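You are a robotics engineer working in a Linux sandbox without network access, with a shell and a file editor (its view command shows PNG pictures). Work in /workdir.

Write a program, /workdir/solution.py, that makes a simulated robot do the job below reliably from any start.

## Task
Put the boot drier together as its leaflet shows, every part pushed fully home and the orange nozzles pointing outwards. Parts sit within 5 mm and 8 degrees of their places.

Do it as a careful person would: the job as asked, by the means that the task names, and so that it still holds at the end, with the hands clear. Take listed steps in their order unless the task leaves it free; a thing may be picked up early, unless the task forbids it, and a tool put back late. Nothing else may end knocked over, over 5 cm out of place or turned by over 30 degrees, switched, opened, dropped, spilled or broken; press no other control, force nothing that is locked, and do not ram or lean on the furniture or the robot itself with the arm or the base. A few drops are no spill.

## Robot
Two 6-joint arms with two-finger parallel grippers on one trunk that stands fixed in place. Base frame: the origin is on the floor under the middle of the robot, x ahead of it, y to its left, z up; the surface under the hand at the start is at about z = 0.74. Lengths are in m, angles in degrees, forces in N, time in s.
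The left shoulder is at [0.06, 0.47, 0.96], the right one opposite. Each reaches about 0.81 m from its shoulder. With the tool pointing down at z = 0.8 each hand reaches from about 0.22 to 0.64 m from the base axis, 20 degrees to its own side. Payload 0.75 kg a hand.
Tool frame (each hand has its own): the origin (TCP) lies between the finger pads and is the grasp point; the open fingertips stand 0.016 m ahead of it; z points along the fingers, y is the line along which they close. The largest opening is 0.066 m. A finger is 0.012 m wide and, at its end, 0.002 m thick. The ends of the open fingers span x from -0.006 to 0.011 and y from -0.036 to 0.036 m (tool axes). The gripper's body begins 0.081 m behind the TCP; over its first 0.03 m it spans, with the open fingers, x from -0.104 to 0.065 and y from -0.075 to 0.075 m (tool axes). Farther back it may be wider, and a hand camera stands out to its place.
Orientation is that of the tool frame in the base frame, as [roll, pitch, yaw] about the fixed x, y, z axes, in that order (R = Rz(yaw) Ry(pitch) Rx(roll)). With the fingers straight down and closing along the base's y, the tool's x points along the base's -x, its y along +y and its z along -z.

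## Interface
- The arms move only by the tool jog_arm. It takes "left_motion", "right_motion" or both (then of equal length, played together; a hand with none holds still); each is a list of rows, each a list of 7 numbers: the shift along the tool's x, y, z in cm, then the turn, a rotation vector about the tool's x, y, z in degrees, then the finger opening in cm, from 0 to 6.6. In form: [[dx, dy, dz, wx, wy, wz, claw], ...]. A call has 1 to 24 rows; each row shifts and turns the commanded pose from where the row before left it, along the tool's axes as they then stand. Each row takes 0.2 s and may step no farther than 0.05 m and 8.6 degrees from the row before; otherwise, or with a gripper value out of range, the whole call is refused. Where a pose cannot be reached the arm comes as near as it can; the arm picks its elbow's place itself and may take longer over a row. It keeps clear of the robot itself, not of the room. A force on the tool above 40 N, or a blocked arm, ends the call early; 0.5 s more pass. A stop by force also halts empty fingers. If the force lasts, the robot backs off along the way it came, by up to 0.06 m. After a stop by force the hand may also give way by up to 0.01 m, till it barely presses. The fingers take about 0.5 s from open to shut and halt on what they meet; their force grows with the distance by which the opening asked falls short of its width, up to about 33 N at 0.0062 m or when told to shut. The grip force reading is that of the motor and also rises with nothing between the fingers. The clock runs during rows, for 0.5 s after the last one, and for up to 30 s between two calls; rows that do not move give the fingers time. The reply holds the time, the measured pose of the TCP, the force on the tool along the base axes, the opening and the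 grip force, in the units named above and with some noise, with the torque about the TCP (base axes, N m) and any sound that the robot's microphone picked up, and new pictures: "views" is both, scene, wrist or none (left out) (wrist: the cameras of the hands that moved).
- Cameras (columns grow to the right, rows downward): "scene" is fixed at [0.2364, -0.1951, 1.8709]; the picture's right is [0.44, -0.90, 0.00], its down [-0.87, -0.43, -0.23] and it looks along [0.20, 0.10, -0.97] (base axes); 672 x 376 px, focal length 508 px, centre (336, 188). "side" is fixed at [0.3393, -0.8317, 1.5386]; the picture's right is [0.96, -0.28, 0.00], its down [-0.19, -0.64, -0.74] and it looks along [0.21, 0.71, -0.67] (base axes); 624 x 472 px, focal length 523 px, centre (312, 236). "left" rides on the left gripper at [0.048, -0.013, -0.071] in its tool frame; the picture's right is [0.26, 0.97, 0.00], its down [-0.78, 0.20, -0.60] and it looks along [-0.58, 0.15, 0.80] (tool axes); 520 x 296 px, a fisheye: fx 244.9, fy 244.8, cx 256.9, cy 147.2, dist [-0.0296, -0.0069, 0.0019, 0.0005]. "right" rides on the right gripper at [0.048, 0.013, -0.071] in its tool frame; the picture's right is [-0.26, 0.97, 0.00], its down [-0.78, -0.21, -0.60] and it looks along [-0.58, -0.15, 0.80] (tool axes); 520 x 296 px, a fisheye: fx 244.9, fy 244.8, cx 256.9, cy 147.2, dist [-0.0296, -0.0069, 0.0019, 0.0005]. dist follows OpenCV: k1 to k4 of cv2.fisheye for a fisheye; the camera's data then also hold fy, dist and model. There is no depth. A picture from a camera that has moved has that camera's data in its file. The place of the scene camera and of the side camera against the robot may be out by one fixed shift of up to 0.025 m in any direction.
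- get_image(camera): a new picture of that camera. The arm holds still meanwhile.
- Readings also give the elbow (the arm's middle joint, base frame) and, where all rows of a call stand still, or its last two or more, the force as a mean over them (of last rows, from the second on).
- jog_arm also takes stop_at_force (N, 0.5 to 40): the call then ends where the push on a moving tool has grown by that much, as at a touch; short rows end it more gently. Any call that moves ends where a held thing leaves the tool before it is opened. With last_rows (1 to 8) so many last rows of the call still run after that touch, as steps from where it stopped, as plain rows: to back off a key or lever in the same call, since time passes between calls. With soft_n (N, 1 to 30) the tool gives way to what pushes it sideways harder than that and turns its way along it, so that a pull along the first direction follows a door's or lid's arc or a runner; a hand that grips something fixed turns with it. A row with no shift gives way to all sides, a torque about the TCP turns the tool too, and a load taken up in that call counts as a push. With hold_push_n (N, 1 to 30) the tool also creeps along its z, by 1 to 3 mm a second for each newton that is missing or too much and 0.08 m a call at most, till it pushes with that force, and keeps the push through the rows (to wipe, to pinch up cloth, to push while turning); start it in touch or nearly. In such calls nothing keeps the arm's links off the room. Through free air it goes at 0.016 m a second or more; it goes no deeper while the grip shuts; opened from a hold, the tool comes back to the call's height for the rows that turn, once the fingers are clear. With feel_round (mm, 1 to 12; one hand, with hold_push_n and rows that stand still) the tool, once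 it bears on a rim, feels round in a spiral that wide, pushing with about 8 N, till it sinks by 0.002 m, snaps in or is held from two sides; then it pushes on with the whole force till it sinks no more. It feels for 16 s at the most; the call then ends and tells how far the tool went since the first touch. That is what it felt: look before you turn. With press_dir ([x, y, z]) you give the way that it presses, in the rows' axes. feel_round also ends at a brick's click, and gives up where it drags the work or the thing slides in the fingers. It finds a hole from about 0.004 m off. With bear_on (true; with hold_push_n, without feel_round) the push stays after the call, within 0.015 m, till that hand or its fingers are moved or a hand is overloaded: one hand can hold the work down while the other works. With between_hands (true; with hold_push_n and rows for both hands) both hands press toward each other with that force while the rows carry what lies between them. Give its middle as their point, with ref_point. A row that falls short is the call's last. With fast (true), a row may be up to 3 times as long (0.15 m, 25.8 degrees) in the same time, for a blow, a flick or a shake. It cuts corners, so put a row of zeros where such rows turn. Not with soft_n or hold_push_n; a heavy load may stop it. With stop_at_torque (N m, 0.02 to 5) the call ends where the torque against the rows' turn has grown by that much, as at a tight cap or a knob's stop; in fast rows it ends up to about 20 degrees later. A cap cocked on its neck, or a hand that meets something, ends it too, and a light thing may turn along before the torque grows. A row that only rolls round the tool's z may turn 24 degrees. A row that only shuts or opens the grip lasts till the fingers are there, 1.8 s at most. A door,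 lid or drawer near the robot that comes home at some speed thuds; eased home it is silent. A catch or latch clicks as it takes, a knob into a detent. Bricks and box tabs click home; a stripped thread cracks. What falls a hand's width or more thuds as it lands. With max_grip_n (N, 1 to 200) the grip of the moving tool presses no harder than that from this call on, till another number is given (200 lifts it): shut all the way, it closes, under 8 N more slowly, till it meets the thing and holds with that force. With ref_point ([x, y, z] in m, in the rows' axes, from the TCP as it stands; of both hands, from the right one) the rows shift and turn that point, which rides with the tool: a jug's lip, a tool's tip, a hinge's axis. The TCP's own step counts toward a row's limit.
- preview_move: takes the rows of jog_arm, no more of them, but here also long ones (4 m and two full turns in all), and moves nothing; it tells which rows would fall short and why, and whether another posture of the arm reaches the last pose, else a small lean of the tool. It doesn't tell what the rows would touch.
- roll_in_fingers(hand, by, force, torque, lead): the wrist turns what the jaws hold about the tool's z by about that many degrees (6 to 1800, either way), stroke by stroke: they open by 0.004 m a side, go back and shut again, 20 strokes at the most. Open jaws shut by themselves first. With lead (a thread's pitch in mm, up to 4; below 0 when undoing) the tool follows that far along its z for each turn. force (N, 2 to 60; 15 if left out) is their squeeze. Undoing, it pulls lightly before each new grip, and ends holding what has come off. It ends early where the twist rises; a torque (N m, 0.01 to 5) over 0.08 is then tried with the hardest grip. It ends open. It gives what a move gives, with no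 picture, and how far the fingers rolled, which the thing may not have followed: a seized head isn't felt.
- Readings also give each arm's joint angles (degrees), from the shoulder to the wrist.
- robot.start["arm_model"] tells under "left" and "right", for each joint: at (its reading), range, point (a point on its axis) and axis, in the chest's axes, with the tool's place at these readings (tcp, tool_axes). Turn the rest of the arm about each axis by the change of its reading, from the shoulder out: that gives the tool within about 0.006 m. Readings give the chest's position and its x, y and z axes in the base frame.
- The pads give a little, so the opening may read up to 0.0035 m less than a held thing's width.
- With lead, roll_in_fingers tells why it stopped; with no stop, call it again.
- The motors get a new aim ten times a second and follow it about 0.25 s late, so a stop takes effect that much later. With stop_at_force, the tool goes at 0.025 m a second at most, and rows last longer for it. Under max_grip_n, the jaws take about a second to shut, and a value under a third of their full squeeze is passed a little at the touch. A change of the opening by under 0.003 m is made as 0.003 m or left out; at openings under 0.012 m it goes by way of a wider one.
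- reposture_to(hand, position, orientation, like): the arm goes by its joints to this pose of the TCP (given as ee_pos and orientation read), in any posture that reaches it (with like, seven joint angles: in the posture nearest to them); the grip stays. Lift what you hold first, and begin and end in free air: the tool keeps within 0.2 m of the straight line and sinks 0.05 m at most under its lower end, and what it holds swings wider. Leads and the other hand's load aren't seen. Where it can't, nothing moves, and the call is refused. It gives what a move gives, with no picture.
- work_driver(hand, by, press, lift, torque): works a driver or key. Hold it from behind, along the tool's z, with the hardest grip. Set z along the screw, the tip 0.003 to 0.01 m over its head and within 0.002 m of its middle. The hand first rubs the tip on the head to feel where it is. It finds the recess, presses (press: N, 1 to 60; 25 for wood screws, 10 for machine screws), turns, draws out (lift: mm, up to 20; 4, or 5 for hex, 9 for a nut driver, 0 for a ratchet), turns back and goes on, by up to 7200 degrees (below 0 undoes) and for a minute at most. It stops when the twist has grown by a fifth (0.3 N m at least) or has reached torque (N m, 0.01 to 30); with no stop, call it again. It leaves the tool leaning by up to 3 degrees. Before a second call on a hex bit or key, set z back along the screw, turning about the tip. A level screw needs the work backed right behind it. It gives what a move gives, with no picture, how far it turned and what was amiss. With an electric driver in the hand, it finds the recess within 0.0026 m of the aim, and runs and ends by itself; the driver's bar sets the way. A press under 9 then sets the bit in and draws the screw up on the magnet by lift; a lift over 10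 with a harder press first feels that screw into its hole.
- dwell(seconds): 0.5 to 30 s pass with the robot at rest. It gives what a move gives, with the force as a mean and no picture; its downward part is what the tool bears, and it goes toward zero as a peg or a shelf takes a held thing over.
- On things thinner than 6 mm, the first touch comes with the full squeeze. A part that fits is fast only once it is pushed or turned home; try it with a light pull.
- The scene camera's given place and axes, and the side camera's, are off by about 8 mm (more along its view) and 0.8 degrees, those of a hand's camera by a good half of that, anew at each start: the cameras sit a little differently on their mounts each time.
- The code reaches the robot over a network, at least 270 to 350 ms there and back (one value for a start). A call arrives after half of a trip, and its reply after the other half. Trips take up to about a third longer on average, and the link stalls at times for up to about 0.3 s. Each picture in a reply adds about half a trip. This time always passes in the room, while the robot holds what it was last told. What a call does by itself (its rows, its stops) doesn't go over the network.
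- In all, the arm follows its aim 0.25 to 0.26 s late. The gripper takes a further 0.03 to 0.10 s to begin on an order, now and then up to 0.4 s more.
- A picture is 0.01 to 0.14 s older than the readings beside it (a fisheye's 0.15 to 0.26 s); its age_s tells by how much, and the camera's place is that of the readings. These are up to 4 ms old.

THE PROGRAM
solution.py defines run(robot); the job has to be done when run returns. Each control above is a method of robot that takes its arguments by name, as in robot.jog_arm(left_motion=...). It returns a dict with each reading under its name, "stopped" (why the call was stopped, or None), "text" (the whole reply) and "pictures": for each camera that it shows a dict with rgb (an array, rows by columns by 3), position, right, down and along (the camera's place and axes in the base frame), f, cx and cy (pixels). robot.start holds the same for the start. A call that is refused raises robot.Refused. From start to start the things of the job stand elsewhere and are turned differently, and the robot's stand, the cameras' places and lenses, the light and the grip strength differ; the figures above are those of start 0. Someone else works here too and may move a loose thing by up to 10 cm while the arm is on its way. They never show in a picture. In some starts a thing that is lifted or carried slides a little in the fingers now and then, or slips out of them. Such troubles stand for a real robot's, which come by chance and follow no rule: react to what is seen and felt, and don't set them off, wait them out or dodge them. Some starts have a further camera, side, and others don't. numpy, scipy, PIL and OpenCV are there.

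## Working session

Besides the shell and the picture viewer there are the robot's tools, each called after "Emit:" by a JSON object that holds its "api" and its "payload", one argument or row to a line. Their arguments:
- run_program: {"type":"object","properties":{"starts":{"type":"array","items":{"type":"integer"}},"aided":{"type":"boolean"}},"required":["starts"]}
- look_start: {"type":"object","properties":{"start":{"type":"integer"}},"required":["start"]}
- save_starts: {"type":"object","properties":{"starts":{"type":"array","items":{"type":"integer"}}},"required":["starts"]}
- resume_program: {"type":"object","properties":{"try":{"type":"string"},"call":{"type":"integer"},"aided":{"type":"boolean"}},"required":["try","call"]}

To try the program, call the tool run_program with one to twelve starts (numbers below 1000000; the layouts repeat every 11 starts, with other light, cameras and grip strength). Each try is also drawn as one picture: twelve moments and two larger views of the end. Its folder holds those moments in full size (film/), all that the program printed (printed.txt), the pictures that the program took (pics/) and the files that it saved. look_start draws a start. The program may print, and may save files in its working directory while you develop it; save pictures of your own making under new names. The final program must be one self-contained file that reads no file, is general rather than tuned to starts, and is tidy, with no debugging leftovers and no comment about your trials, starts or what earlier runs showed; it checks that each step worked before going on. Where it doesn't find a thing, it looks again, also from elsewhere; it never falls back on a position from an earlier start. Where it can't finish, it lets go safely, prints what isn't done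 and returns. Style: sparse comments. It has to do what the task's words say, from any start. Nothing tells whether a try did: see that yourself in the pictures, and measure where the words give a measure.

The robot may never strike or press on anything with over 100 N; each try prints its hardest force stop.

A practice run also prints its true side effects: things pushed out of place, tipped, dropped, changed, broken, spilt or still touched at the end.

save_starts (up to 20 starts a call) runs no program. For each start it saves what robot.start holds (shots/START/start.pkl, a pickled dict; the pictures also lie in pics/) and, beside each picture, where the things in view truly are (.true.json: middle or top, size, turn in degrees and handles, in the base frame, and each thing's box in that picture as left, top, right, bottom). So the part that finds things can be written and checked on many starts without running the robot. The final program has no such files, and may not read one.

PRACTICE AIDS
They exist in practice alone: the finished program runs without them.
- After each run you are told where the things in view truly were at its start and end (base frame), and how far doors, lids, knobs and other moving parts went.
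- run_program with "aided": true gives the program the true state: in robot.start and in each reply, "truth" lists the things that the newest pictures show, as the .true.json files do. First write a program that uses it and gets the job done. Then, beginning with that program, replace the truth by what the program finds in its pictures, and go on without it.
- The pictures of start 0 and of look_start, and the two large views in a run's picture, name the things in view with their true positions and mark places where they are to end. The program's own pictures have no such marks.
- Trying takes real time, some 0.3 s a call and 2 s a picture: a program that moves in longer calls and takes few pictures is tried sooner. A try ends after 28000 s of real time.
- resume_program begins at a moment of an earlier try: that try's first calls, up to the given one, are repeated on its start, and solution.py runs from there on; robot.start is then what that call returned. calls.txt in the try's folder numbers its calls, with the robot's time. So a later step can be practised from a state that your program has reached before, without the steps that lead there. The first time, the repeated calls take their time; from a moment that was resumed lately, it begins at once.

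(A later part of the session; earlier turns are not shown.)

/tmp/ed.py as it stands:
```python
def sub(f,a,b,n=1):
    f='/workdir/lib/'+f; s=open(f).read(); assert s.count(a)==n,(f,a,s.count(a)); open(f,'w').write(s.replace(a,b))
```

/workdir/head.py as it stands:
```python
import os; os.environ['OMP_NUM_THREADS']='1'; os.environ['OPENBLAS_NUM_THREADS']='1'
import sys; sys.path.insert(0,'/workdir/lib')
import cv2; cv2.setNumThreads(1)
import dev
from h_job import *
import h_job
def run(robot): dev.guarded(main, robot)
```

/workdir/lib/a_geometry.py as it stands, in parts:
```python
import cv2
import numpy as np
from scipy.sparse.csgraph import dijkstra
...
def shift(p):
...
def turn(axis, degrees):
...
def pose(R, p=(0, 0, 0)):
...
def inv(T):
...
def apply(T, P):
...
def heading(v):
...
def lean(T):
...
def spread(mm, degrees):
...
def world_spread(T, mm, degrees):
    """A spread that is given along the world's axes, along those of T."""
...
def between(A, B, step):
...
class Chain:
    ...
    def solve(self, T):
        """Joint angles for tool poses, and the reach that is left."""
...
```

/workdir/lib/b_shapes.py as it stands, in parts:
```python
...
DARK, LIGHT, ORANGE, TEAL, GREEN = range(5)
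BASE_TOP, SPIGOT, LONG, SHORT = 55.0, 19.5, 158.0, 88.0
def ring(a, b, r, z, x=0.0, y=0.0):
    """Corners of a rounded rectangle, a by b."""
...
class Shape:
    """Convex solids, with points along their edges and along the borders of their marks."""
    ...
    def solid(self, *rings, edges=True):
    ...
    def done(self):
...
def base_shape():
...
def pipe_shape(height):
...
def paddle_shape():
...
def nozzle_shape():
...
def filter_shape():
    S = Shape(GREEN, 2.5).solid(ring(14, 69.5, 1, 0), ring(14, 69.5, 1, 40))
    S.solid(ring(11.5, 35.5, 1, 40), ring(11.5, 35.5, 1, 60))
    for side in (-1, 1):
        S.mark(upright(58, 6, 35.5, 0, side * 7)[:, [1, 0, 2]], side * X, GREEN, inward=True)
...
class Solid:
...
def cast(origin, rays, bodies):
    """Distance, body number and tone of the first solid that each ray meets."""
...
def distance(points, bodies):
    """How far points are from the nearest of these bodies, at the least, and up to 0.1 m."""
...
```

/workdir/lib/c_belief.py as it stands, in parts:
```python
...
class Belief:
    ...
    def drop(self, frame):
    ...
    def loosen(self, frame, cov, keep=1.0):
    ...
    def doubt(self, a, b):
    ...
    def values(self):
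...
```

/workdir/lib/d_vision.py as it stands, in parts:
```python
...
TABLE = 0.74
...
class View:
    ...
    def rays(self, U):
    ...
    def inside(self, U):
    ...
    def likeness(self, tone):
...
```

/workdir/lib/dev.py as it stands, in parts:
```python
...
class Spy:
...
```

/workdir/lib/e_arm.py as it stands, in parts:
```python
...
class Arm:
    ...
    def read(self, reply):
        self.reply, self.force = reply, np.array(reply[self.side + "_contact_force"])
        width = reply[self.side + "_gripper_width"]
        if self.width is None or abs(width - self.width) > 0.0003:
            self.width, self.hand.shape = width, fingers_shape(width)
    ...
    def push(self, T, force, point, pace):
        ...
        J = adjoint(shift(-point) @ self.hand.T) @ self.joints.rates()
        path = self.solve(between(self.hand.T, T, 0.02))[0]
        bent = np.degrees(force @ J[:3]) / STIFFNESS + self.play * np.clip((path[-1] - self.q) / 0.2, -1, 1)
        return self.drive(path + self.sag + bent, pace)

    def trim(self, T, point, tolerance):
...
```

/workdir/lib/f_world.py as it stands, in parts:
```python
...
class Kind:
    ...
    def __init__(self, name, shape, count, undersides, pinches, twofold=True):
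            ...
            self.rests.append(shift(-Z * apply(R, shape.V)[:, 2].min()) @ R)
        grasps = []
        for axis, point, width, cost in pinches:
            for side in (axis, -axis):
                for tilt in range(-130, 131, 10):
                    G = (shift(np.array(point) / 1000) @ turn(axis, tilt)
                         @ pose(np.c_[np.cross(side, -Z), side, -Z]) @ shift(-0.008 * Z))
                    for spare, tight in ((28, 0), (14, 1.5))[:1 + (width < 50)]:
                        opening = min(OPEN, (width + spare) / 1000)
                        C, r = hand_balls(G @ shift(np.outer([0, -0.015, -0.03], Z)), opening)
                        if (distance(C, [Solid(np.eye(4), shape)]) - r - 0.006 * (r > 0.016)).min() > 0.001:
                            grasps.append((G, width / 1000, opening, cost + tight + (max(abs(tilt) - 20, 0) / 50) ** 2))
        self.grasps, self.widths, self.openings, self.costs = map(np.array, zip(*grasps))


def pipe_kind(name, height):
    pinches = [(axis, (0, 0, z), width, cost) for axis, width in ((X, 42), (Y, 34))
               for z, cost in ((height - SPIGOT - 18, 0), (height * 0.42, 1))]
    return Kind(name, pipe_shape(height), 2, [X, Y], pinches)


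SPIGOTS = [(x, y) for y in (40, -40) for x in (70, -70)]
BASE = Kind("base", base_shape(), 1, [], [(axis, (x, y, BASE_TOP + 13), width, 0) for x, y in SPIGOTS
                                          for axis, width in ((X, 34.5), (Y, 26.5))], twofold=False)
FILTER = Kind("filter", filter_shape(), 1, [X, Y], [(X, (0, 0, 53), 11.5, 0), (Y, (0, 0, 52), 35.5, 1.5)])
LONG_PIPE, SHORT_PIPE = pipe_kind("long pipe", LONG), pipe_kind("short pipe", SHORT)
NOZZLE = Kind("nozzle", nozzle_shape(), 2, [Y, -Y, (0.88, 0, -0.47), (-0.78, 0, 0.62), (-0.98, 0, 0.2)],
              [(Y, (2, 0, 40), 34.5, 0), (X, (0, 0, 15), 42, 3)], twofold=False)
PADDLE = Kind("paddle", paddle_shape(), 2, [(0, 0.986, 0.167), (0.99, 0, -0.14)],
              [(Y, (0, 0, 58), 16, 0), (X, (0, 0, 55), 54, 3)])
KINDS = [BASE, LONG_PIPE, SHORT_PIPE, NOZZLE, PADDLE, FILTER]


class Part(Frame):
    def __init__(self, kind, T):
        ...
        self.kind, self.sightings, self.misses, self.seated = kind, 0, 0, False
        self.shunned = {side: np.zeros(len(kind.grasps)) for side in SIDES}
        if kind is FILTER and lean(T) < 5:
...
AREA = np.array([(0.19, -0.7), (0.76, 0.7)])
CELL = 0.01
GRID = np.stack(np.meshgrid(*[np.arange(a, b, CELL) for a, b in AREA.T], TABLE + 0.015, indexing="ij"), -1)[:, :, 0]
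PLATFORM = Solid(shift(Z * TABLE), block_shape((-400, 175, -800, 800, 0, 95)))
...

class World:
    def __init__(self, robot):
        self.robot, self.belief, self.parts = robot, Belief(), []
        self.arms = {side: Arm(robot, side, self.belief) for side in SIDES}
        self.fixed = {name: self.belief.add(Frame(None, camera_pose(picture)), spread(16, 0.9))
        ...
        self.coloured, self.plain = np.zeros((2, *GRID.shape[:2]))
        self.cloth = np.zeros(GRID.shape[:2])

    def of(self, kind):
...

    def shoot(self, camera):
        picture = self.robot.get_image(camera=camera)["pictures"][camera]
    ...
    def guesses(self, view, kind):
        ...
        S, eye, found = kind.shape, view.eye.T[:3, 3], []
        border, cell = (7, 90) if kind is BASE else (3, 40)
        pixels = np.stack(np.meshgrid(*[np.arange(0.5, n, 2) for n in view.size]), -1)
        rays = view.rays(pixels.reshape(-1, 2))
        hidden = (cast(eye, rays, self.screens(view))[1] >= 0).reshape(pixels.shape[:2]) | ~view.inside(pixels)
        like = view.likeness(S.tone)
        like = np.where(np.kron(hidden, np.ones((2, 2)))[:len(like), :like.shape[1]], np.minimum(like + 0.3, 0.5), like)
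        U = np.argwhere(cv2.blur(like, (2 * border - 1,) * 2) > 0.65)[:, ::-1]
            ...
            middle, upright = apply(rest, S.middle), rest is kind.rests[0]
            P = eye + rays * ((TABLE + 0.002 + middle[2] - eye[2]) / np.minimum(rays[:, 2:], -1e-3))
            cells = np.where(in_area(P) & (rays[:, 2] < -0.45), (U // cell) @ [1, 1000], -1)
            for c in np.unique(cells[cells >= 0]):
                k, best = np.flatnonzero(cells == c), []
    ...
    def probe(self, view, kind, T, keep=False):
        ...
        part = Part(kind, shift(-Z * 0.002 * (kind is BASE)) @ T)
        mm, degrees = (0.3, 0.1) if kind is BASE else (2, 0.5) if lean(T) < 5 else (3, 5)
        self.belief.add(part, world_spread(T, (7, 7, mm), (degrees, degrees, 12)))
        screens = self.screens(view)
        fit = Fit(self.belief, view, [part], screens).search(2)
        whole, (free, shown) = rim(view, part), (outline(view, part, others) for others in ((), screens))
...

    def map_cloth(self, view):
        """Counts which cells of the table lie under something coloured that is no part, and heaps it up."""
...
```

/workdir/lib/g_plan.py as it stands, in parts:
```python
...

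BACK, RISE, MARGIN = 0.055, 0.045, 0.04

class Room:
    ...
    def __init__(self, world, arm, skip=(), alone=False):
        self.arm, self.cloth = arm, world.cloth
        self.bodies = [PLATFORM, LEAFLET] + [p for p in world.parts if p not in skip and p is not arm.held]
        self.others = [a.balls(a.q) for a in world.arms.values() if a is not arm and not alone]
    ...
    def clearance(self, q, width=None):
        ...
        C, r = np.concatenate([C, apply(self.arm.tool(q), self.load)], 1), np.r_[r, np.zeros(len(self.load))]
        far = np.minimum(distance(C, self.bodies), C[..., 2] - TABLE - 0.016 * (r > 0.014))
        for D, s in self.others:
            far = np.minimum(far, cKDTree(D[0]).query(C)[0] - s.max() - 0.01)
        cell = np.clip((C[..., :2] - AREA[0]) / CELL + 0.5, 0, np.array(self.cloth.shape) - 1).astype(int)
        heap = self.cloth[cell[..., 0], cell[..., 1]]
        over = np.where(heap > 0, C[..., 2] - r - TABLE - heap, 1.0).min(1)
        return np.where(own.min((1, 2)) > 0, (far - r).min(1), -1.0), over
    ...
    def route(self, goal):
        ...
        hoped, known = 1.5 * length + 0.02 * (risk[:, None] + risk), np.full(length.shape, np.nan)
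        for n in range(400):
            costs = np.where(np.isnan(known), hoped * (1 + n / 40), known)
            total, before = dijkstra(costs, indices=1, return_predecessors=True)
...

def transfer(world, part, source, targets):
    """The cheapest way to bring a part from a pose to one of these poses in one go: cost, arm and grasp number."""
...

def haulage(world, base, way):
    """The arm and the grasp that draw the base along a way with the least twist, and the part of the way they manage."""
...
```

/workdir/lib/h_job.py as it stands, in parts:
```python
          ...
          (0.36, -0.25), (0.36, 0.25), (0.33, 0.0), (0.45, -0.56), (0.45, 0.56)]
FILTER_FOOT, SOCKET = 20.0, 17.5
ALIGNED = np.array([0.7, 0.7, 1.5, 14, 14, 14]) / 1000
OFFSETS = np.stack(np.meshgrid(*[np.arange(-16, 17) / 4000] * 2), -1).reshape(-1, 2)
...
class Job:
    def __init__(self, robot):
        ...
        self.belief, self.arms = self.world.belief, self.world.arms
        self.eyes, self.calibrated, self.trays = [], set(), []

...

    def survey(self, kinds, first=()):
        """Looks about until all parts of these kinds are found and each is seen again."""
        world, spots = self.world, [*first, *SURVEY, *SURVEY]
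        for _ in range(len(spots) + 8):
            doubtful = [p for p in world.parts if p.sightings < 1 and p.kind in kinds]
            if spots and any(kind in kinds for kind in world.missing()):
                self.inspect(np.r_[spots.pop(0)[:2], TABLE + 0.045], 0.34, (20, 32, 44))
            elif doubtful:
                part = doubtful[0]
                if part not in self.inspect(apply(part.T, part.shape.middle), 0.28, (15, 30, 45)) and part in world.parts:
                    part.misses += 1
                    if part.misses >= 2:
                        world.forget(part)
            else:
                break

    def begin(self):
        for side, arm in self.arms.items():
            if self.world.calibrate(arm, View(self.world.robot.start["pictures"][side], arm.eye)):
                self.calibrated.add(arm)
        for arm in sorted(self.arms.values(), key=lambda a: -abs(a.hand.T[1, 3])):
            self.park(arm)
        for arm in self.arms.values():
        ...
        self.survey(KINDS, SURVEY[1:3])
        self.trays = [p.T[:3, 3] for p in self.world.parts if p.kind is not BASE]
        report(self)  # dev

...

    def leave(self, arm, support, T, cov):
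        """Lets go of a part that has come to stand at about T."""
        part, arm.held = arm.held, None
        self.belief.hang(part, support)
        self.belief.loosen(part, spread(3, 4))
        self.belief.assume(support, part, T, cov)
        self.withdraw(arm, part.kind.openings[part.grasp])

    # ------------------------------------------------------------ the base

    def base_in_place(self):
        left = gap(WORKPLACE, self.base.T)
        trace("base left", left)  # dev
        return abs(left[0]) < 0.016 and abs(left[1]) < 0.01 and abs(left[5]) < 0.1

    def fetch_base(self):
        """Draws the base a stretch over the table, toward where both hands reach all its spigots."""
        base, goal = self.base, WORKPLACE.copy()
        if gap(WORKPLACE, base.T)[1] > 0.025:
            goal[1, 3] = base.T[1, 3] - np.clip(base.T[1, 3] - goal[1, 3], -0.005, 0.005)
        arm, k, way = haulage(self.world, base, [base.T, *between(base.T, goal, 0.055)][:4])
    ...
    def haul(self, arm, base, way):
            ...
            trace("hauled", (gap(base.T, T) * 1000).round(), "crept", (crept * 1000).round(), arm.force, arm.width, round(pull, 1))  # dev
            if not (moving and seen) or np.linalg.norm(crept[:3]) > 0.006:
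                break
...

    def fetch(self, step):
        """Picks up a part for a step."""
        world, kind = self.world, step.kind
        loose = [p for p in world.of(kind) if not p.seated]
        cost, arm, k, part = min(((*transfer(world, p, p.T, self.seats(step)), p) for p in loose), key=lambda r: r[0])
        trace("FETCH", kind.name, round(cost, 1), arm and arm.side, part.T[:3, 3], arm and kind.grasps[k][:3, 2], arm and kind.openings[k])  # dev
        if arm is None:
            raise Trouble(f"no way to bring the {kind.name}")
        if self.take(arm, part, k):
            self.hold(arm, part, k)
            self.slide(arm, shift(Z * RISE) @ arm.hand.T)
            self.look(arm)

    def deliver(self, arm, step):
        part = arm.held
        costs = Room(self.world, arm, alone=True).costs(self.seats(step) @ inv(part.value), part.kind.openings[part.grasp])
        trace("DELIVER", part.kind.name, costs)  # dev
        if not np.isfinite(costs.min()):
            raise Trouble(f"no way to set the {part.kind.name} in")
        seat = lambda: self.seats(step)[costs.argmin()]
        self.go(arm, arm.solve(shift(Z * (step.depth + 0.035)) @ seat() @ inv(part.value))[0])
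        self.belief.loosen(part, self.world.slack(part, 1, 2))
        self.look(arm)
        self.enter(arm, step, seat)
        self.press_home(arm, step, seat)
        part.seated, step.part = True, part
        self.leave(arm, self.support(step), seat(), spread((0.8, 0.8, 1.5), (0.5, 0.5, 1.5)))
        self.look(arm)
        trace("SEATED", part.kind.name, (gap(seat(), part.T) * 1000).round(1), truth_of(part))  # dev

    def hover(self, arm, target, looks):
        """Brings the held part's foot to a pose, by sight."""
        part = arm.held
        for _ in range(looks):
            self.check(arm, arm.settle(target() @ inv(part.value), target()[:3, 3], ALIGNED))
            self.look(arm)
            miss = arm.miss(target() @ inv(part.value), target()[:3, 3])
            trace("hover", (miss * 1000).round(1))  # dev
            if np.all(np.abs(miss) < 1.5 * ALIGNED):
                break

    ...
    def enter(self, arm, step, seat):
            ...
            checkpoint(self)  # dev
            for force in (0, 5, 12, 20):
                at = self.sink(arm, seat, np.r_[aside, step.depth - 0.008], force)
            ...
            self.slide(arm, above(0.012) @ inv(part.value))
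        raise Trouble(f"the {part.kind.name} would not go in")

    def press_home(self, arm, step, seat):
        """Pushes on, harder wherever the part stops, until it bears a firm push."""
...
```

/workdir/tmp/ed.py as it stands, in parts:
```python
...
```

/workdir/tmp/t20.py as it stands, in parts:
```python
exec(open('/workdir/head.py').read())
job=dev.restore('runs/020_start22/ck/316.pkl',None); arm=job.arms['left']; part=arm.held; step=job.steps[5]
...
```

View /workdir/tmp/a.png

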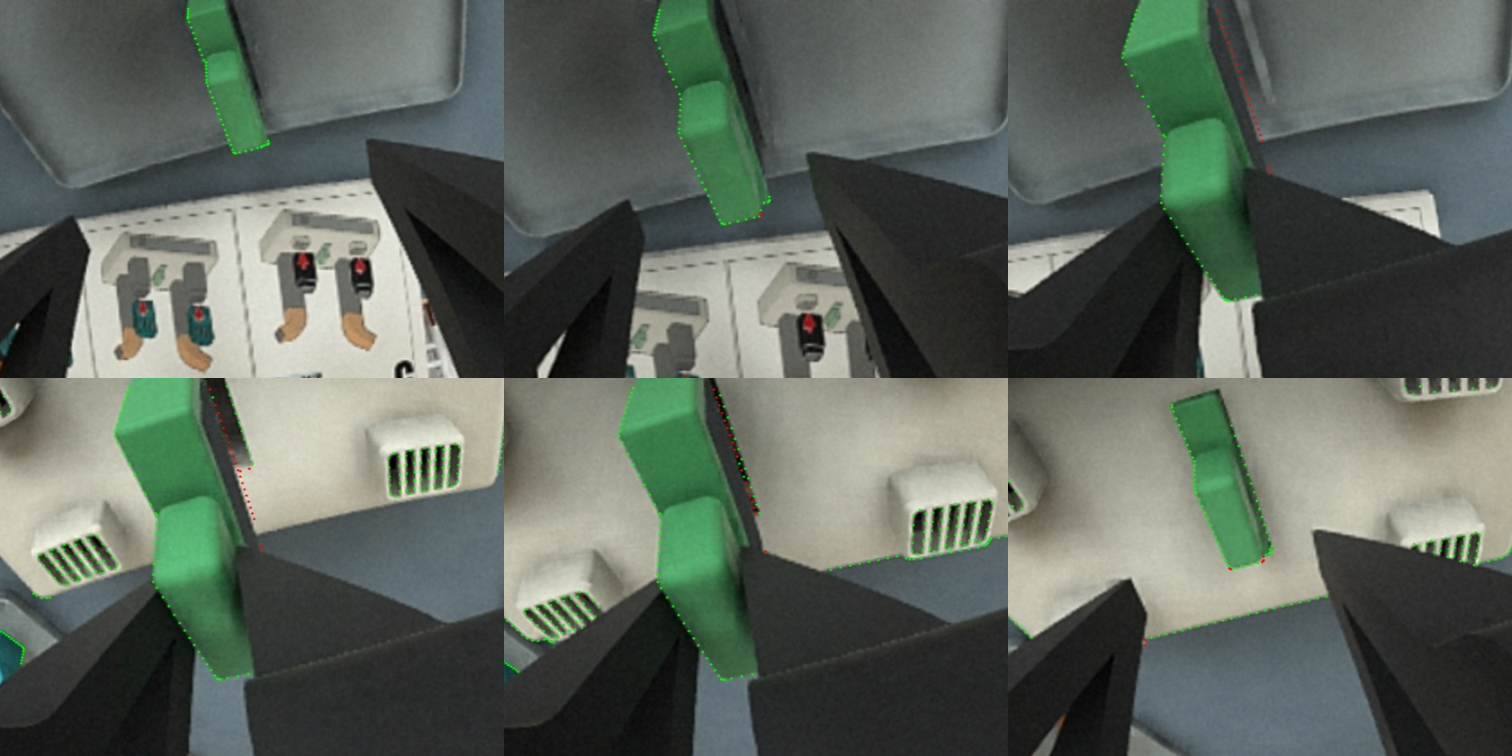

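```bash
cd /workdir; python - <<'EOF'
import sys; sys.path[:0]=['/workdir/tmp']
from ed import sub
f='b_shapes.py'
sub(f,'''    S = Shape(GREEN, 2.5).solid(ring(14, 69.5, 1, 0), ring(14, 69.5, 1, 40))
    S.solid(ring(11.5, 35.5, 1, 40), ring(11.5, 35.5, 1, 60))
''','''    S = Shape(GREEN, 2.5).solid(ring(14, 70, 1.5, 0), ring(14, 70, 1.5, 38.5), ring(11.5, 67.5, 1, 40))
    S.solid(ring(11.7, 36, 2, 40), ring(11.7, 36, 2, 57.5), ring(7.7, 32, 1, 60))
''')
f='e_arm.py'
sub(f,'''        path = self.solve(between(self.hand.T, T, 0.02))[0]
        bent = np.degrees(force @ J[:3]) / STIFFNESS + self.play * np.clip((path[-1] - self.q) / 0.2, -1, 1)
        return self.drive(path + self.sag + bent, pace)
''','''        path, bent = self.solve(between(self.hand.T, T, 0.02))[0], np.degrees(force @ J[:3]) / STIFFNESS
        if not force.any():
            return self.drive(self.aims(path), pace)
        return self.drive(path + self.sag + bent + self.play * np.clip((path[-1] - self.q) / 0.2, -1, 1), pace)
''')
sub(f,'''        self.reply, self.force = reply, np.array(reply[self.side + "_contact_force"])
''','''        self.reply, self.force = reply, np.array(reply[self.side + "_contact_force"])
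        self.squeeze = reply[self.side + "_grasp_force"]
''')
f='f_world.py'
s=open('lib/'+f).read()
i,j=s.index('        grasps = []'),s.index('KINDS = [')
s=s[:i]+'''        grasps = []
        for axis, point, width, cost, *behind in pinches:
            for side, tilt in product((axis, -axis), range(-130, 131, 10)):
                G = (shift(np.array(point) / 1000) @ turn(axis, tilt)
                     @ pose(np.c_[np.cross(side, -Z), side, -Z]) @ shift(-Z * (8 + sum(behind)) / 1000))
                for spare, tight in ((28, 0), (14, 1.5))[:1 + (width < 50)]:
                    opening = min(OPEN, (width + spare) / 1000)
                    C, r = hand_balls(G @ shift(np.outer([0, -0.015, -0.03], Z)), opening)
                    if (distance(C, [Solid(np.eye(4), shape)]) - r - 0.006 * (r > 0.016)).min() > 0.001:
                        grasps.append((G, width / 1000, opening, cost + tight + (max(abs(tilt) - 20, 0) / 50) ** 2))
        self.grasps, self.widths, self.openings, self.costs = map(np.array, zip(*grasps))


def pipe_kind(name, height):
    pinches = [(axis, (0, 0, z), width, cost) for axis, width in ((X, 42), (Y, 34))
               for z, cost in ((height - SPIGOT - 18, 0), (height * 0.42, 1))]
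    return Kind(name, pipe_shape(height), 2, [X, Y], pinches)


# A pinch is an axis, a point and a width (mm), a cost, and how much farther back than usual the fingers stay.
SPIGOTS = [(x, y) for y in (40, -40) for x in (70, -70)]
BASE = Kind("base", base_shape(), 1, [], [(axis, (x, y, BASE_TOP + 13), width, 0) for x, y in SPIGOTS
                                          for axis, width in ((X, 34.5), (Y, 26.5))], twofold=False)
FILTER = Kind("filter", filter_shape(), 1, [X, Y],
              [(X, (0, 0, 53), 11.5, 0), (Y, (0, 0, 52), 35.5, 1.5), (Y, (0, 0, 51), 35.5, 6, 6)])
LONG_PIPE, SHORT_PIPE = pipe_kind("long pipe", LONG), pipe_kind("short pipe", SHORT)
NOZZLE = Kind("nozzle", nozzle_shape(), 2, [Y, -Y, (0.88, 0, -0.47), (-0.78, 0, 0.62), (-0.98, 0, 0.2)],
              [(Y, (2, 0, 40), 34.5, 0), (Y, (0, 0, 16), 34, 3), (X, (0, 0, 15), 42, 3)], twofold=False)
PADDLE = Kind("paddle", paddle_shape(), 2, [(0, 0.986, 0.167), (0.99, 0, -0.14)],
              [(Y, (0, 0, 58), 16, 0), (X, (0, 0, 55), 54, 3), (X, (0, 0, 55), 54, 6, 5), (X, (0, 0, 14), 42, 4)])
'''+s[j:]
open('lib/'+f,'w').write(s)
sub('a_geometry.py','import cv2\n','from itertools import product\n\nimport cv2\n')
sub(f,'''    def shoot(self, camera):''','''    def put(self, part, support, T, cov):
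        """Takes a part to stand at about T, whatever was believed of it before."""
        if part in self.parts:
            self.belief.drop(part)
        else:
            self.parts.append(part)
        part.parent, part.value, part.misses = support, inv(support.T) @ T if support else T, 0
        self.belief.add(part, cov)

    def shoot(self, camera):''')

f='g_plan.py'
sub(f,'''        for n in range(400):
            costs = np.where(np.isnan(known), hoped * (1 + n / 40), known)''','''        for n in range(700):
            costs = np.where(np.isnan(known), hoped * (1 + n / 100 + (n / 300) ** 4), known)''')
s=open('lib/'+f).read()
i,j=s.index('def transfer('),s.index('def haulage(')
s=s[:i]+'''def transfers(world, part, source, targets):
    """For each target, the cheapest way to bring a part there from a pose in one go: cost, arm and grasp number."""
    kind, ways = part.kind, [(np.inf, None, None)] * len(targets)
    for arm in world.arms.values():
        room = Room(world, arm, [part], alone=True)
        take = room.costs(source @ kind.grasps, kind.openings) + kind.costs + part.shunned[arm.side]
        k = np.flatnonzero(np.isfinite(take))
        for n, T in enumerate(targets) if len(k) else ():
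            costs = take[k] + room.costs(T @ kind.grasps[k], kind.openings[k], take[k] < ways[n][0])
            if costs.min() < ways[n][0]:
                ways[n] = (costs.min(), arm, k[costs.argmin()])
    return ways


def cheapest(ways):
    return min(ways, key=lambda way: way[0])


def lay_bys(world, part, trays):
    """Places on the bare table where a part can be set down to be taken anew."""
    spots = np.array([(x, y, TABLE) for x, y in product((0.27, 0.36, 0.46), (-0.42, -0.33, -0.24, -0.08, 0, 0.08, 0.24, 0.33, 0.42))])
    heaps = GRID[world.cloth > 0]
    free = distance(spots + Z * 0.03, [p for p in world.parts if p is not part]) > 0.07
    for things, least in ((trays, 0.16), (heaps, 0.09)):
        free &= cKDTree(np.reshape(things, (-1, 3))[:, :2]).query(spots[:, :2])[0] > least
    return shift(spots[free])


def detour(world, part, seats, spots, first_legs):
    """The best pose at which to change grip on the way to a seat: whole cost, the way there, and the pose."""
    poses = (spots[:, None] @ turn(Z, np.arange(0, 180 if part.kind.twofold else 360, 30))).reshape(-1, 1, 4, 4)
    poses = (poses @ turn(Z, np.array([0, 180][:1 + part.kind.twofold]))).reshape(-1, 4, 4)
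    best = (np.inf, None, None)
    for n, (way, T) in enumerate(sorted(zip(first_legs(poses), poses), key=lambda leg: leg[0][0])):
        if way[0] >= best[0] or (n > 30 and best[1]):
            break
        best = cheapest([best, (way[0] + cheapest(transfers(world, part, T, seats))[0], way, T)])
    return best


'''+s[j:]
open('lib/'+f,'w').write(s)
EOF
cat > tmp/t21.py <<'EOF'
exec(open('/workdir/head.py').read())
import time
rng=np.random.default_rng(int(sys.argv[1]))
print([(k.name,len(k.grasps)) for k in KINDS])
for ck,si in ((118,0),(156,1),(194,2),(222,3),(271,4),(307,5),(307,7)):
    job=dev.restore(f'runs/020_start22/ck/{ck}.pkl',None); w=job.world; step=job.steps[si]
    for p in w.parts: p.shunned={s:np.zeros(len(p.kind.grasps)) for s in SIDES}
    if si==7:
        for s,p in zip(job.steps[5:7],w.of(SHORT_PIPE)): w.put(p,job.base,job.seats(s)[0],spread(1,1)); p.seated=True; s.part=p
    part=[p for p in w.of(step.kind) if not p.seated][0]; home=part.T[:3,3].copy(); seats=job.seats(step); out=[]
    for n in range(8):
        while True:
            r=rng.integers(1,len(part.kind.rests)); t=rng.uniform(0,0.8); xy=home*(1-t)+t*seats[0][:3,3]+rng.normal(0,0.05,3); rest=part.kind.rests[r]
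            T=shift((xy[0],xy[1],TABLE+0.002))@turn(Z,rng.uniform(0,360))@shift(-apply(rest,part.shape.middle)*[1,1,0])@rest
            if distance(apply(T,part.shape.P),[p for p in w.parts if p is not part]+[PLATFORM]).min()>0.002: break
        w.put(part,None,T,spread(1,1)); t0=time.time()
        d=cheapest(transfers(w,part,T,seats))[0]; c=np.nan
        if d>15:
            spots=lay_bys(w,part,job.trays); c=detour(w,part,seats,spots,lambda P:transfers(w,part,T,P))[0]
        tk=min(Room(w,a,[part],True).costs(T@part.kind.grasps,part.kind.openings).min() for a in w.arms.values())
        out.append(f"r{r}({xy[0]:.2f},{xy[1]:.2f}) {tk:.0f}/{d:.0f}/{c:.0f} {time.time()-t0:.0f}s")
    print(step.kind.name,len(lay_bys(w,part,job.trays)),' | '.join(out),flush=True)
EOF
python tmp/t21.py 0
```

```text
[('base', 392), ('long pipe', 348), ('short pipe', 432), ('nozzle', 282), ('paddle', 302), ('filter', 290)]
filter 9 r2(0.60,-0.21) 2/inf/inf 0s | r2(0.52,-0.18) 7/inf/inf 0s | r2(0.39,-0.16) 0/inf/inf 0s | r1(0.51,-0.11) 6/inf/inf 0s | r1(0.50,-0.13) 4/inf/inf 0s | r2(0.46,-0.18) 0/inf/inf 0s | r2(0.48,-0.12) 0/inf/7 1s | r2(0.46,0.01) 0/inf/inf 0s
long pipe 9 r2(0.53,0.07) 4/4/nan 0s | r1(0.63,0.17) inf/inf/inf 0s | r2(0.43,-0.11) 2/7/nan 0s | r1(0.53,0.06) 0/2/nan 0s | r2(0.61,0.21) 5/inf/inf 0s | r1(0.47,0.03) 1/2/nan 0s | r2(0.45,0.07) 2/4/nan 0s | r2(0.54,0.14) 3/inf/13 0s
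long pipe 9 r1(0.35,0.22) 0/3/nan 0s | r1(0.59,0.22) 1/7/nan 0s | r2(0.57,0.18) 3/inf/13 0s | r2(0.51,0.16) 2/3/nan 0s | r2(0.55,0.26) inf/inf/inf 0s | r2(0.48,0.04) 2/inf/inf 0s | r2(0.47,0.13) 2/8/nan 0s | r2(0.56,0.19) 5/inf/inf 0s
nozzle 9 r3(0.44,-0.10) 0/3/nan 0s | r5(0.53,-0.21) 1/inf/inf 0s | r2(0.42,-0.03) inf/inf/inf 0s | r4(0.52,-0.08) inf/inf/inf 0s | r4(0.44,-0.05) 0/inf/inf 0s | r5(0.47,-0.07) 1/inf/inf 0s | r1(0.56,-0.09) 6/inf/inf 0s | r5(0.46,-0.02) 1/2/nan 0s
nozzle 9 r1(0.62,-0.31) 2/7/nan 0s | r5(0.58,-0.35) 0/4/nan 0s | r3(0.54,-0.11) 0/inf/inf 0s | r5(0.41,-0.20) 9/11/nan 0s | r2(0.56,-0.26) 2/inf/inf 0s | r4(0.54,-0.31) 1/22/inf 0s | r3(0.50,-0.20) 0/inf/14 0s | r2(0.53,-0.32) 2/inf/inf 0s
short pipe 9 r1(0.45,0.21) 1/inf/inf 0s | r1(0.49,0.15) 1/inf/inf 0s | r1(0.54,0.29) 6/inf/11 0s | r1(0.52,0.24) 0/inf/inf 0s | r2(0.39,0.12) inf/inf/inf 0s | r1(0.38,0.18) 1/inf/2 1s | r1(0.31,0.20) 0/inf/inf 0s | r2(0.49,0.07) 3/inf/inf 0s
paddle 9 r1(0.43,-0.12) 2/10/nan 0s | r1(0.42,-0.19) 2/9/nan 0s | r2(0.48,-0.24) 0/inf/inf 0s | r2(0.48,-0.20) 0/inf/3 0s | r1(0.42,-0.06) inf/inf/inf 0s | r2(0.43,-0.22) 0/3/nan 0s | r1(0.49,-0.07) 5/inf/inf 0s | r2(0.39,-0.25) 0/6/nan 0s
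```

```bash
cd /workdir; python - <<'EOF'
import sys; sys.path[:0]=['/workdir/tmp']
from ed import sub
f='g_plan.py'
s=open('lib/'+f).read()
i,j=s.index('def transfers('),s.index('def haulage(')
s=s[:i]+'''class Plan:
    """What it costs to bring a part to a seat from each grasp, and from each place where it may change hands."""

    def __init__(self, world, part, seats, spots=()):
        kind, self.part = part.kind, part
        self.rooms = [Room(world, arm, [part], alone=True) for arm in world.arms.values()]
        rests = [np.eye(4)] + [shift(-apply(R, kind.shape.middle) * [1, 1, 0]) @ R for R in kind.rests[1:] if R is part.rest]
        self.places = np.array([*seats] + [shift(p) @ turn(Z, a) @ R for p, a, R in product(spots, range(0, 360, 30), rests)])
        self.left = np.where(np.arange(len(self.places)) < len(seats), 0, np.inf)
        costs = np.array([self.grips(T) for T in self.places])
        for _ in range(4):
            self.onward = (costs + self.left[:, None, None]).min(0) + kind.costs
            self.left = np.minimum(self.left, (costs + self.onward).min((1, 2)) + REGRASP)

    def grips(self, T):
        return np.array([room.costs(T @ self.part.kind.grasps, self.part.kind.openings) for room in self.rooms])

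    def pick(self):
        """The cost, the arm and the grasp number for taking the part where it is."""
        costs = self.grips(self.part.T) + self.onward + [self.part.shunned[side] for side in SIDES]
        n, k = np.unravel_index(costs.argmin(), costs.shape)
        return costs.min(), self.rooms[n].arm, k

    def place(self, arm):
        """The cost and the number of the best place for the part as this arm holds it."""
        room, part = self.rooms[SIDES.index(arm.side)], self.part
        costs = room.costs(self.places @ inv(part.value), part.kind.openings[part.grasp]) + self.left
        return costs.min(), costs.argmin()


def lay_bys(world, part, trays):
    """Spots on the bare table where a part can be set down to be taken anew."""
    spots = np.array([(x, y, TABLE) for x, y in product((0.28, 0.37, 0.47), (-0.42, -0.33, -0.24, -0.07, 0.07, 0.24, 0.33, 0.42))])
    free = distance(spots + Z * 0.03, [p for p in world.parts if p is not part]) > 0.03 + np.ptp(part.shape.V, axis=0).max() / 2.4
    for things, least in ((trays, 0.16), (GRID[world.cloth > 0], 0.09)):
        free &= cKDTree(np.reshape(things, (-1, 3))[:, :2]).query(spots[:, :2])[0] > least
    return spots[free]


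'''+s[j:]
open('lib/'+f,'w').write(s)
sub(f,'BACK, RISE, MARGIN = 0.055, 0.045, 0.04','BACK, RISE, MARGIN, REGRASP = 0.055, 0.045, 0.04, 10')
f='f_world.py'
sub(f,'''        self.shunned = {side''','''        self.rest = max(kind.rests, key=lambda R: R[2, :3] @ T[2, :3])
        self.shunned = {side''')
sub(f,'''((height - SPIGOT - 18, 0), (height * 0.42, 1))]''','''((height - SPIGOT - 18, 0), (height * 0.5, 1), (height * 0.25, 2))]''')
EOF
python - <<'EOF'
s=open('/workdir/tmp/t21.py').read()
i,j=s.index("        d=cheapest"),s.index("        out.append")
s=s[:i]+'''        part.rest=rest; P=Plan(w,part,seats); d=P.pick()[0]; c=np.nan; tk=P.grips(T).min()
        if d>15 and tk<99: c=Plan(w,part,seats,lay_bys(w,part,job.trays)).pick()[0]
'''+s[j:]
open('/workdir/tmp/t21.py','w').write(s)
EOF
python tmp/t21.py 0
```

```text
[('base', 392), ('long pipe', 472), ('short pipe', 648), ('nozzle', 282), ('paddle', 302), ('filter', 290)]
filter 8 r2(0.60,-0.21) 2/inf/28 3s | r2(0.52,-0.18) 7/inf/33 3s | r2(0.39,-0.16) 0/inf/24 3s | r1(0.51,-0.11) 6/inf/57 3s | r1(0.50,-0.13) 4/inf/55 3s | r2(0.46,-0.18) 0/inf/24 3s | r2(0.48,-0.12) 0/inf/17 3s | r2(0.46,0.01) 0/inf/28 3s
long pipe 8 r2(0.53,0.07) 4/4/nan 0s | r1(0.63,0.17) inf/inf/nan 0s | r2(0.43,-0.11) 2/7/nan 0s | r1(0.53,0.06) 1/2/nan 0s | r2(0.61,0.21) 5/inf/26 4s | r1(0.47,0.03) 1/2/nan 0s | r2(0.45,0.07) 2/4/nan 0s | r2(0.54,0.14) 3/inf/23 4s
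long pipe 8 r1(0.35,0.22) 0/3/nan 0s | r1(0.59,0.22) 1/7/nan 0s | r2(0.57,0.18) 3/inf/23 4s | r2(0.51,0.16) 2/3/nan 0s | r2(0.55,0.26) inf/inf/nan 0s | r2(0.48,0.04) 2/inf/22 4s | r2(0.47,0.13) 2/8/nan 0s | r2(0.56,0.19) 3/inf/23 4s
nozzle 8 r3(0.44,-0.10) 0/3/nan 0s | r5(0.53,-0.21) 1/inf/23 2s | r2(0.42,-0.03) inf/inf/nan 0s | r4(0.52,-0.08) inf/inf/nan 0s | r4(0.44,-0.05) 0/inf/inf 2s | r5(0.47,-0.07) 1/inf/25 2s | r1(0.56,-0.09) 6/inf/inf 2s | r5(0.46,-0.02) 1/2/nan 0s
nozzle 8 r1(0.62,-0.31) 2/7/nan 0s | r5(0.58,-0.35) 0/4/nan 0s | r3(0.54,-0.11) 0/inf/14 2s | r5(0.41,-0.20) 9/11/nan 0s | r2(0.56,-0.26) 2/inf/inf 2s | r4(0.54,-0.31) 1/22/22 2s | r3(0.50,-0.20) 0/inf/13 2s | r2(0.53,-0.32) 2/inf/inf 2s
short pipe 8 r1(0.45,0.21) 1/inf/20 6s | r1(0.49,0.15) 1/inf/26 6s | r1(0.54,0.29) 4/inf/21 6s | r1(0.52,0.24) 0/inf/25 6s | r2(0.39,0.12) inf/inf/nan 0s | r1(0.38,0.18) 0/inf/12 5s | r1(0.31,0.20) 0/inf/25 6s | r2(0.49,0.07) 3/inf/30 5s
paddle 8 r1(0.43,-0.12) 2/10/nan 0s | r1(0.42,-0.19) 2/9/nan 0s | r2(0.48,-0.24) 0/inf/14 3s | r2(0.48,-0.20) 0/inf/13 3s | r1(0.42,-0.06) inf/inf/nan 0s | r2(0.43,-0.22) 0/3/nan 0s | r1(0.49,-0.07) 5/inf/34 3s | r2(0.39,-0.25) 0/6/nan 0s
```

```bash
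cd /workdir; python - <<'EOF'
import sys; sys.path[:0]=['/workdir/tmp']
from ed import sub
f='g_plan.py'
sub(f,'''        self.arm, self.cloth = arm, world.cloth
''','''        self.arm, self.cloth, self.rims = arm, world.cloth, world.rims
''')
sub(f,'''        far = np.minimum(distance(C, self.bodies), C[..., 2] - TABLE - 0.016 * (r > 0.014))
''','''        far = np.minimum(distance(C, self.bodies), C[..., 2] - TABLE - on_grid(self.rims, C) * (r > 0.014))
''')
sub(f,'''        cell = np.clip((C[..., :2] - AREA[0]) / CELL + 0.5, 0, np.array(self.cloth.shape) - 1).astype(int)
        heap = self.cloth[cell[..., 0], cell[..., 1]]
''','''        heap = on_grid(self.cloth, C)
''')
sub(f,'def lay_bys(world, part, trays):','def lay_bys(world, part):')
sub(f,'''    for things, least in ((trays, 0.16), (GRID[world.cloth > 0], 0.09)):
        free &= cKDTree(np.reshape(things, (-1, 3))[:, :2]).query(spots[:, :2])[0] > least
    return spots[free]
''','''    return spots[free & (on_grid(world.rims, spots) < RIM) & (on_grid(cv2.dilate(world.cloth, np.ones((17, 17))), spots) == 0)]
''')
f='f_world.py'
sub(f,'CELL = 0.01\n','CELL, RIM = 0.01, 0.016\n')
sub(f,'''class World:
''','''def on_grid(values, P):
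    cell = np.clip((P[..., :2] - AREA[0]) / CELL + 0.5, 0, np.array(values.shape) - 1).astype(int)
    return values[cell[..., 0], cell[..., 1]]


class World:
''')
sub(f,'''        self.cloth = np.zeros(GRID.shape[:2])
''','''        self.cloth, self.rims = np.zeros(GRID.shape[:2]), np.full(GRID.shape[:2], RIM)
''')
sub(f,'''    def map_cloth(self, view):''','''    def map_trays(self):
        """The rim of a tray may be anywhere near the parts that it holds."""
        places = np.reshape([p.T[:2, 3] for p in self.parts if p.kind is not BASE], (-1, 2))
        self.rims = np.where(cKDTree(places).query(GRID[..., :2])[0] < 0.16, RIM, 0.003)

    def map_cloth(self, view):''')
# parts that lie on the base
sub(f,'''        hidden = (cast(eye, rays, self.screens(view))[1] >= 0).reshape(pixels.shape[:2]) | ~view.inside(pixels)
        like = view.likeness(S.tone)
''','''        screens = [b for b in self.screens(view) if b not in decks]
        hidden = (cast(eye, rays, screens)[1] >= 0).reshape(pixels.shape[:2]) | ~view.inside(pixels)
        like = view.likeness(S.tone)
''')
sub(f,'''        border, cell = (7, 90) if kind is BASE else (3, 40)
''','''        border, cell = (7, 90) if kind is BASE else (3, 40)
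        decks = self.of(BASE) if self.dropped else []
''')
sub(f,'''            P = eye + rays * ((TABLE + 0.002 + middle[2] - eye[2]) / np.minimum(rays[:, 2:], -1e-3))
            cells = np.where(in_area(P) & (rays[:, 2] < -0.45), (U // cell) @ [1, 1000], -1)
''','''            level = lambda z: eye + rays * ((TABLE + z + middle[2] - eye[2]) / np.minimum(rays[:, 2:], -1e-3))
            up = distance(level(0.062) * [1, 1, 0] + Z * TABLE, decks) <= 0
            P = np.where(up[:, None], level(0.062), level(0.002))
            cells = np.where(in_area(P) & (rays[:, 2] < -0.45), (U // cell) @ [2, 1000] + up, -1)
''')
sub(f,'''        mm, degrees = (0.3, 0.1) if kind is BASE else (2, 0.5) if lean(T) < 5 else (3, 5)
''','''        mm, degrees = (0.3, 0.1) if kind is BASE else (2, 0.5) if lean(T) < 5 else (3, 5)
        if apply(T, kind.shape.V)[:, 2].min() > TABLE + 0.02:
            mm, degrees, part.hidden_below = 8, 12, -1.0
''')
sub(f,'''        self.robot, self.belief, self.parts = robot, Belief(), []
''','''        self.robot, self.belief, self.parts, self.dropped = robot, Belief(), [], False
''')

f='h_job.py'
s=open('lib/'+f).read()
i,j=s.index('    def leave('),s.index('    # ------------------------------------------------------------ the base')
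s=s[:i]+'''    def leave(self, arm, support, T, cov):
        """Lets go of a part that has come to stand at about T, and looks whether it stays."""
        part, arm.held = arm.held, None
        self.world.put(part, support, T, cov)
        part.sightings = 0
        self.withdraw(arm, part.kind.openings[part.grasp])
        self.look(arm)

    def set_down(self, arm, T):
        part = arm.held
        trace("SET DOWN", T[:3, 3], lean(T), heading(T[:, 0]))  # dev
        self.go(arm, arm.solve(shift(Z * RISE) @ T @ inv(part.value))[0])
        self.look(arm)
        self.hover(arm, lambda: shift(Z * 0.008) @ T, 2)
        for force in (0, 3, 6):
            self.check(arm, arm.push(shift(-Z * 0.002) @ T @ inv(part.value), -Z * force, part.T[:3, 3], CREEP))
        part.rest = part.kind.rest_of(T)
        self.leave(arm, None, shift((part.T - T)[:3, 3] * [1, 1, 0]) @ T, world_spread(T, (3, 3, 1), (1, 1, 3)))

'''+s[j:]
i,j=s.index('    def fetch(self, step):'),s.index('    def hover(')
s=s[:i]+'''    def fetch(self, step):
        """Picks up a part for a step."""
        world, seats = self.world, self.seats(step)
        loose = [p for p in world.of(step.kind) if not p.seated]
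        for spots in (lambda part: (), lambda part: lay_bys(world, part)):
            cost, arm, k, part = min(((*Plan(world, p, seats, spots(p)).pick(), p) for p in loose), key=lambda r: r[0])
            if cost < 1.5 * REGRASP:
                break
        trace("FETCH", step.kind.name, round(cost, 1), arm.side, part.T[:3, 3], int(lean(part.T)), step.kind.grasps[k][:3, 2], step.kind.openings[k])  # dev
        if not np.isfinite(cost):
            part.sightings = 0
            raise Trouble(f"no way to take the {step.kind.name}")
        if self.take(arm, part, k):
            self.hold(arm, part, k)
            self.slide(arm, shift(Z * RISE) @ arm.hand.T)
            self.look(arm)

    def deliver(self, arm, step):
        """Brings the held part to its seat, or else to where it can be taken anew."""
        part, seats = arm.held, self.seats(step)
        cost, n = Plan(self.world, part, seats).place(arm)
        if not np.isfinite(cost) or part.refused:
            plan = Plan(self.world, part, seats, lay_bys(self.world, part))
            plan.left = np.where(np.arange(len(plan.left)) < len(seats), np.inf, np.minimum(plan.left, 1000))
            cost, n = plan.place(arm)
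            if not np.isfinite(cost):
                raise Trouble(f"nowhere to put the {part.kind.name}")
            part.refused = False
            return self.set_down(arm, plan.places[n])
        trace("DELIVER", part.kind.name, round(cost, 1))  # dev
        seat = lambda: self.seats(step)[n]
        self.go(arm, arm.solve(shift(Z * (step.depth + 0.035)) @ seat() @ inv(part.value))[0])
        self.belief.loosen(part, self.world.slack(part, 1, 2))
        self.look(arm)
        self.enter(arm, step, seat)
        self.press_home(arm, seat)
        part.seated, step.part = True, part
        self.leave(arm, self.support(step), seat(), SEATED)
        trace("SEATED", part.kind.name, part.sightings, (gap(seat(), part.T) * 1000).round(1), truth_of(part))  # dev

'''+s[j:]
i=s.index('    def press_home(')
s=s[:i]+'''    def press_home(self, arm, seat):
        """Pushes on, harder wherever the part stops, until it bears a firm push or the fingers slide on it."""
        at, force, firm = gap(seat(), arm.held.T)[:3], 4.0, min(31, arm.squeeze)
        for _ in range(25):
            before, at = at, self.sink(arm, seat, np.r_[at[:2] * 0.7, min(max(at[2] - 0.008, 0), at[2])], force)
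            if at[2] < -0.0055 or np.linalg.norm(arm.force) > 35:
                break
            if before[2] - at[2] < 0.002:
                if arm.force[2] > firm or force > 48:
                    break
                force += np.clip(firm + 2 - np.linalg.norm(arm.force), 3, 12)
        self.sink(arm, seat, at, 2)

    # ------------------------------------------------------------ the whole

    def is_home(self, step):
        off = min((gap(T, step.part.T) for T in self.seats(step)), key=lambda d: np.linalg.norm(d[3:]))
        return abs(off[2]) < 0.003 and np.linalg.norm(off[:2]) < 0.004 and np.linalg.norm(off[3:]) < 0.1

    def audit(self):
        """Takes back the steps whose parts are gone or not home; parts that were lost with their support ride on it."""
        world = self.world
        for step in [s for s in self.steps if s.part]:
            part, support = step.part, self.support(step)
            if support in world.parts and part.parent is not support:
                world.put(part, support, support.T @ part.value, SEATED)
                part.sightings = 0
            elif part.parent in world.parts and part not in world.parts:
                self.hints.append((part.kind, part.T))
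                step.part = None
            elif support is None or (part in world.parts and part.sightings > 1 and not self.is_home(step)):
                trace("NOT HOME", part.kind.name)  # dev
                part.seated, step.part = False, None
            elif part in world.parts and not self.is_home(step):
                part.sightings, part.checks = min(part.sightings, part.checks), part.checks + 1

    def recover(self):
        """Takes stock after something has gone wrong."""
        world = self.world
        for arm in self.arms.values():
            part = arm.held
            if part and (not arm.grip(0.0) or True) and arm.width < part.kind.widths[part.grasp] - 0.007:
                print(f"the {part.kind.name} slipped out of the fingers")
                arm.held, world.dropped = None, True
                world.forget(part)
                self.hints.append((part.kind, part.T))
                for other in world.parts:
                    other.sightings *= bool(np.linalg.norm((other.T - part.T)[:2, 3]) > 0.16)
            elif not part and arm.opening == 0 and arm.width > 0.005:
                self.withdraw(arm, min(OPEN, arm.width + 0.016))

    def advance(self):
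        """Does the next thing that is needed. True once all is done."""
        self.audit()
        step = next((s for s in self.steps if s.part is None), None)
        holder = next((arm for arm in self.arms.values() if arm.held), None)
        if holder:
            self.deliver(holder, next(s for s in self.steps if s.part is None and s.kind is holder.held.kind))
        elif self.survey([BASE, step.kind] if step else KINDS):
            pass
        elif step is None:
            return True
        elif self.base is None or all(p.seated for p in self.world.of(step.kind)):
            raise Trouble("a part is not to be found")
        elif step is self.steps[0] and not self.base_in_place():
            self.fetch_base()
        else:
            self.fetch(step)
        return False

    def work(self):
        troubles = 0
        for _ in range(120):
            checkpoint(self)  # dev
            try:
                if self.advance():
                    break
            except Trouble as trouble:
                print(trouble)
                trace("TROUBLE", trouble)  # dev
                troubles += 1
                self.recover()
                if troubles > 8:
                    break
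        for arm in self.arms.values():
            self.park(arm)


def run(robot):
    job = Job(robot)
    job.begin()
    job.work()
'''
i,j=s.index('    def survey('),s.index('    def begin(')
s=s[:i]+'''    def survey(self, kinds, first=()):
        """Looks about until all parts of these kinds are found and no part is in doubt. False if none was."""
        world = self.world
        near = [T[:2, 3] + d for kind, T in self.hints[-2:] for d in (0, (0.05, 0.0), (-0.03, 0.0))]
        spots = [*first, *near, *SURVEY, *near, *SURVEY]
        for looks in range(len(spots) + 12):
            doubtful = [p for p in world.parts if p.sightings < 1]
            if spots and any(kind in kinds for kind in world.missing()):
                self.inspect(np.r_[spots.pop(0)[:2], TABLE + 0.045], 0.34, (20, 32, 44))
            elif doubtful:
                part = doubtful[0]
                if part not in self.inspect(apply(part.T, part.shape.middle), 0.28, (15, 30, 45)) and part in world.parts:
                    part.misses += 1
                    if part.misses >= 2 + part.seated:
                        world.forget(part)
            else:
                break
        if not world.missing():
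            self.hints = []
        return looks > 0

'''+s[j:]
open('lib/'+f,'w').write(s)
sub(f,'self.eyes, self.calibrated, self.trays = [], set(), []','self.eyes, self.calibrated, self.hints = [], set(), []')
sub(f,'''        self.trays = [p.T[:3, 3] for p in self.world.parts if p.kind is not BASE]
''','''        self.world.map_trays()
''')
sub(f,'FILTER_FOOT, SOCKET = 20.0, 17.5\n','FILTER_FOOT, SOCKET = 20.0, 17.8\nSEATED = spread((0.9, 0.9, 2.5), (0.5, 0.5, 1.5))\n')
sub(f,'np.linalg.norm(crept[:3]) > 0.006','np.linalg.norm(crept[:3]) > 0.0085')
sub(f,'''        raise Trouble(f"the {part.kind.name} would not go in")''','''        part.refused = True
        raise Trouble(f"the {part.kind.name} would not go in")''')
sub(f,'for force in (0, 5, 12, 20):','for force in (0, 4, 12, 20)[:2 + 2 * (part.kind is FILTER or attempt > 3)]:')
f='f_world.py'
sub(f,'''        self.rest = max(kind.rests, key=lambda R: R[2, :3] @ T[2, :3])
''','''        self.rest, self.grasp, self.refused, self.checks = kind.rest_of(T), None, False, 0
''')
sub(f,'''map(np.array, zip(*grasps))
''','''map(np.array, zip(*grasps))

    def rest_of(self, T):
        return int(np.argmax([R[2, :3] @ T[2, :3] for R in self.rests]))
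''')
sub('g_plan.py','''        rests = [np.eye(4)] + [shift(-apply(R, kind.shape.middle) * [1, 1, 0]) @ R for R in kind.rests[1:] if R is part.rest]
''','''        rests = [shift(-apply(kind.rests[n], kind.shape.middle) * [1, 1, 0]) @ kind.rests[n] for n in {0, part.rest}]
''')
EOF
OMP_NUM_THREADS=1 python -c "import solution"
```

```text
(no output)
```

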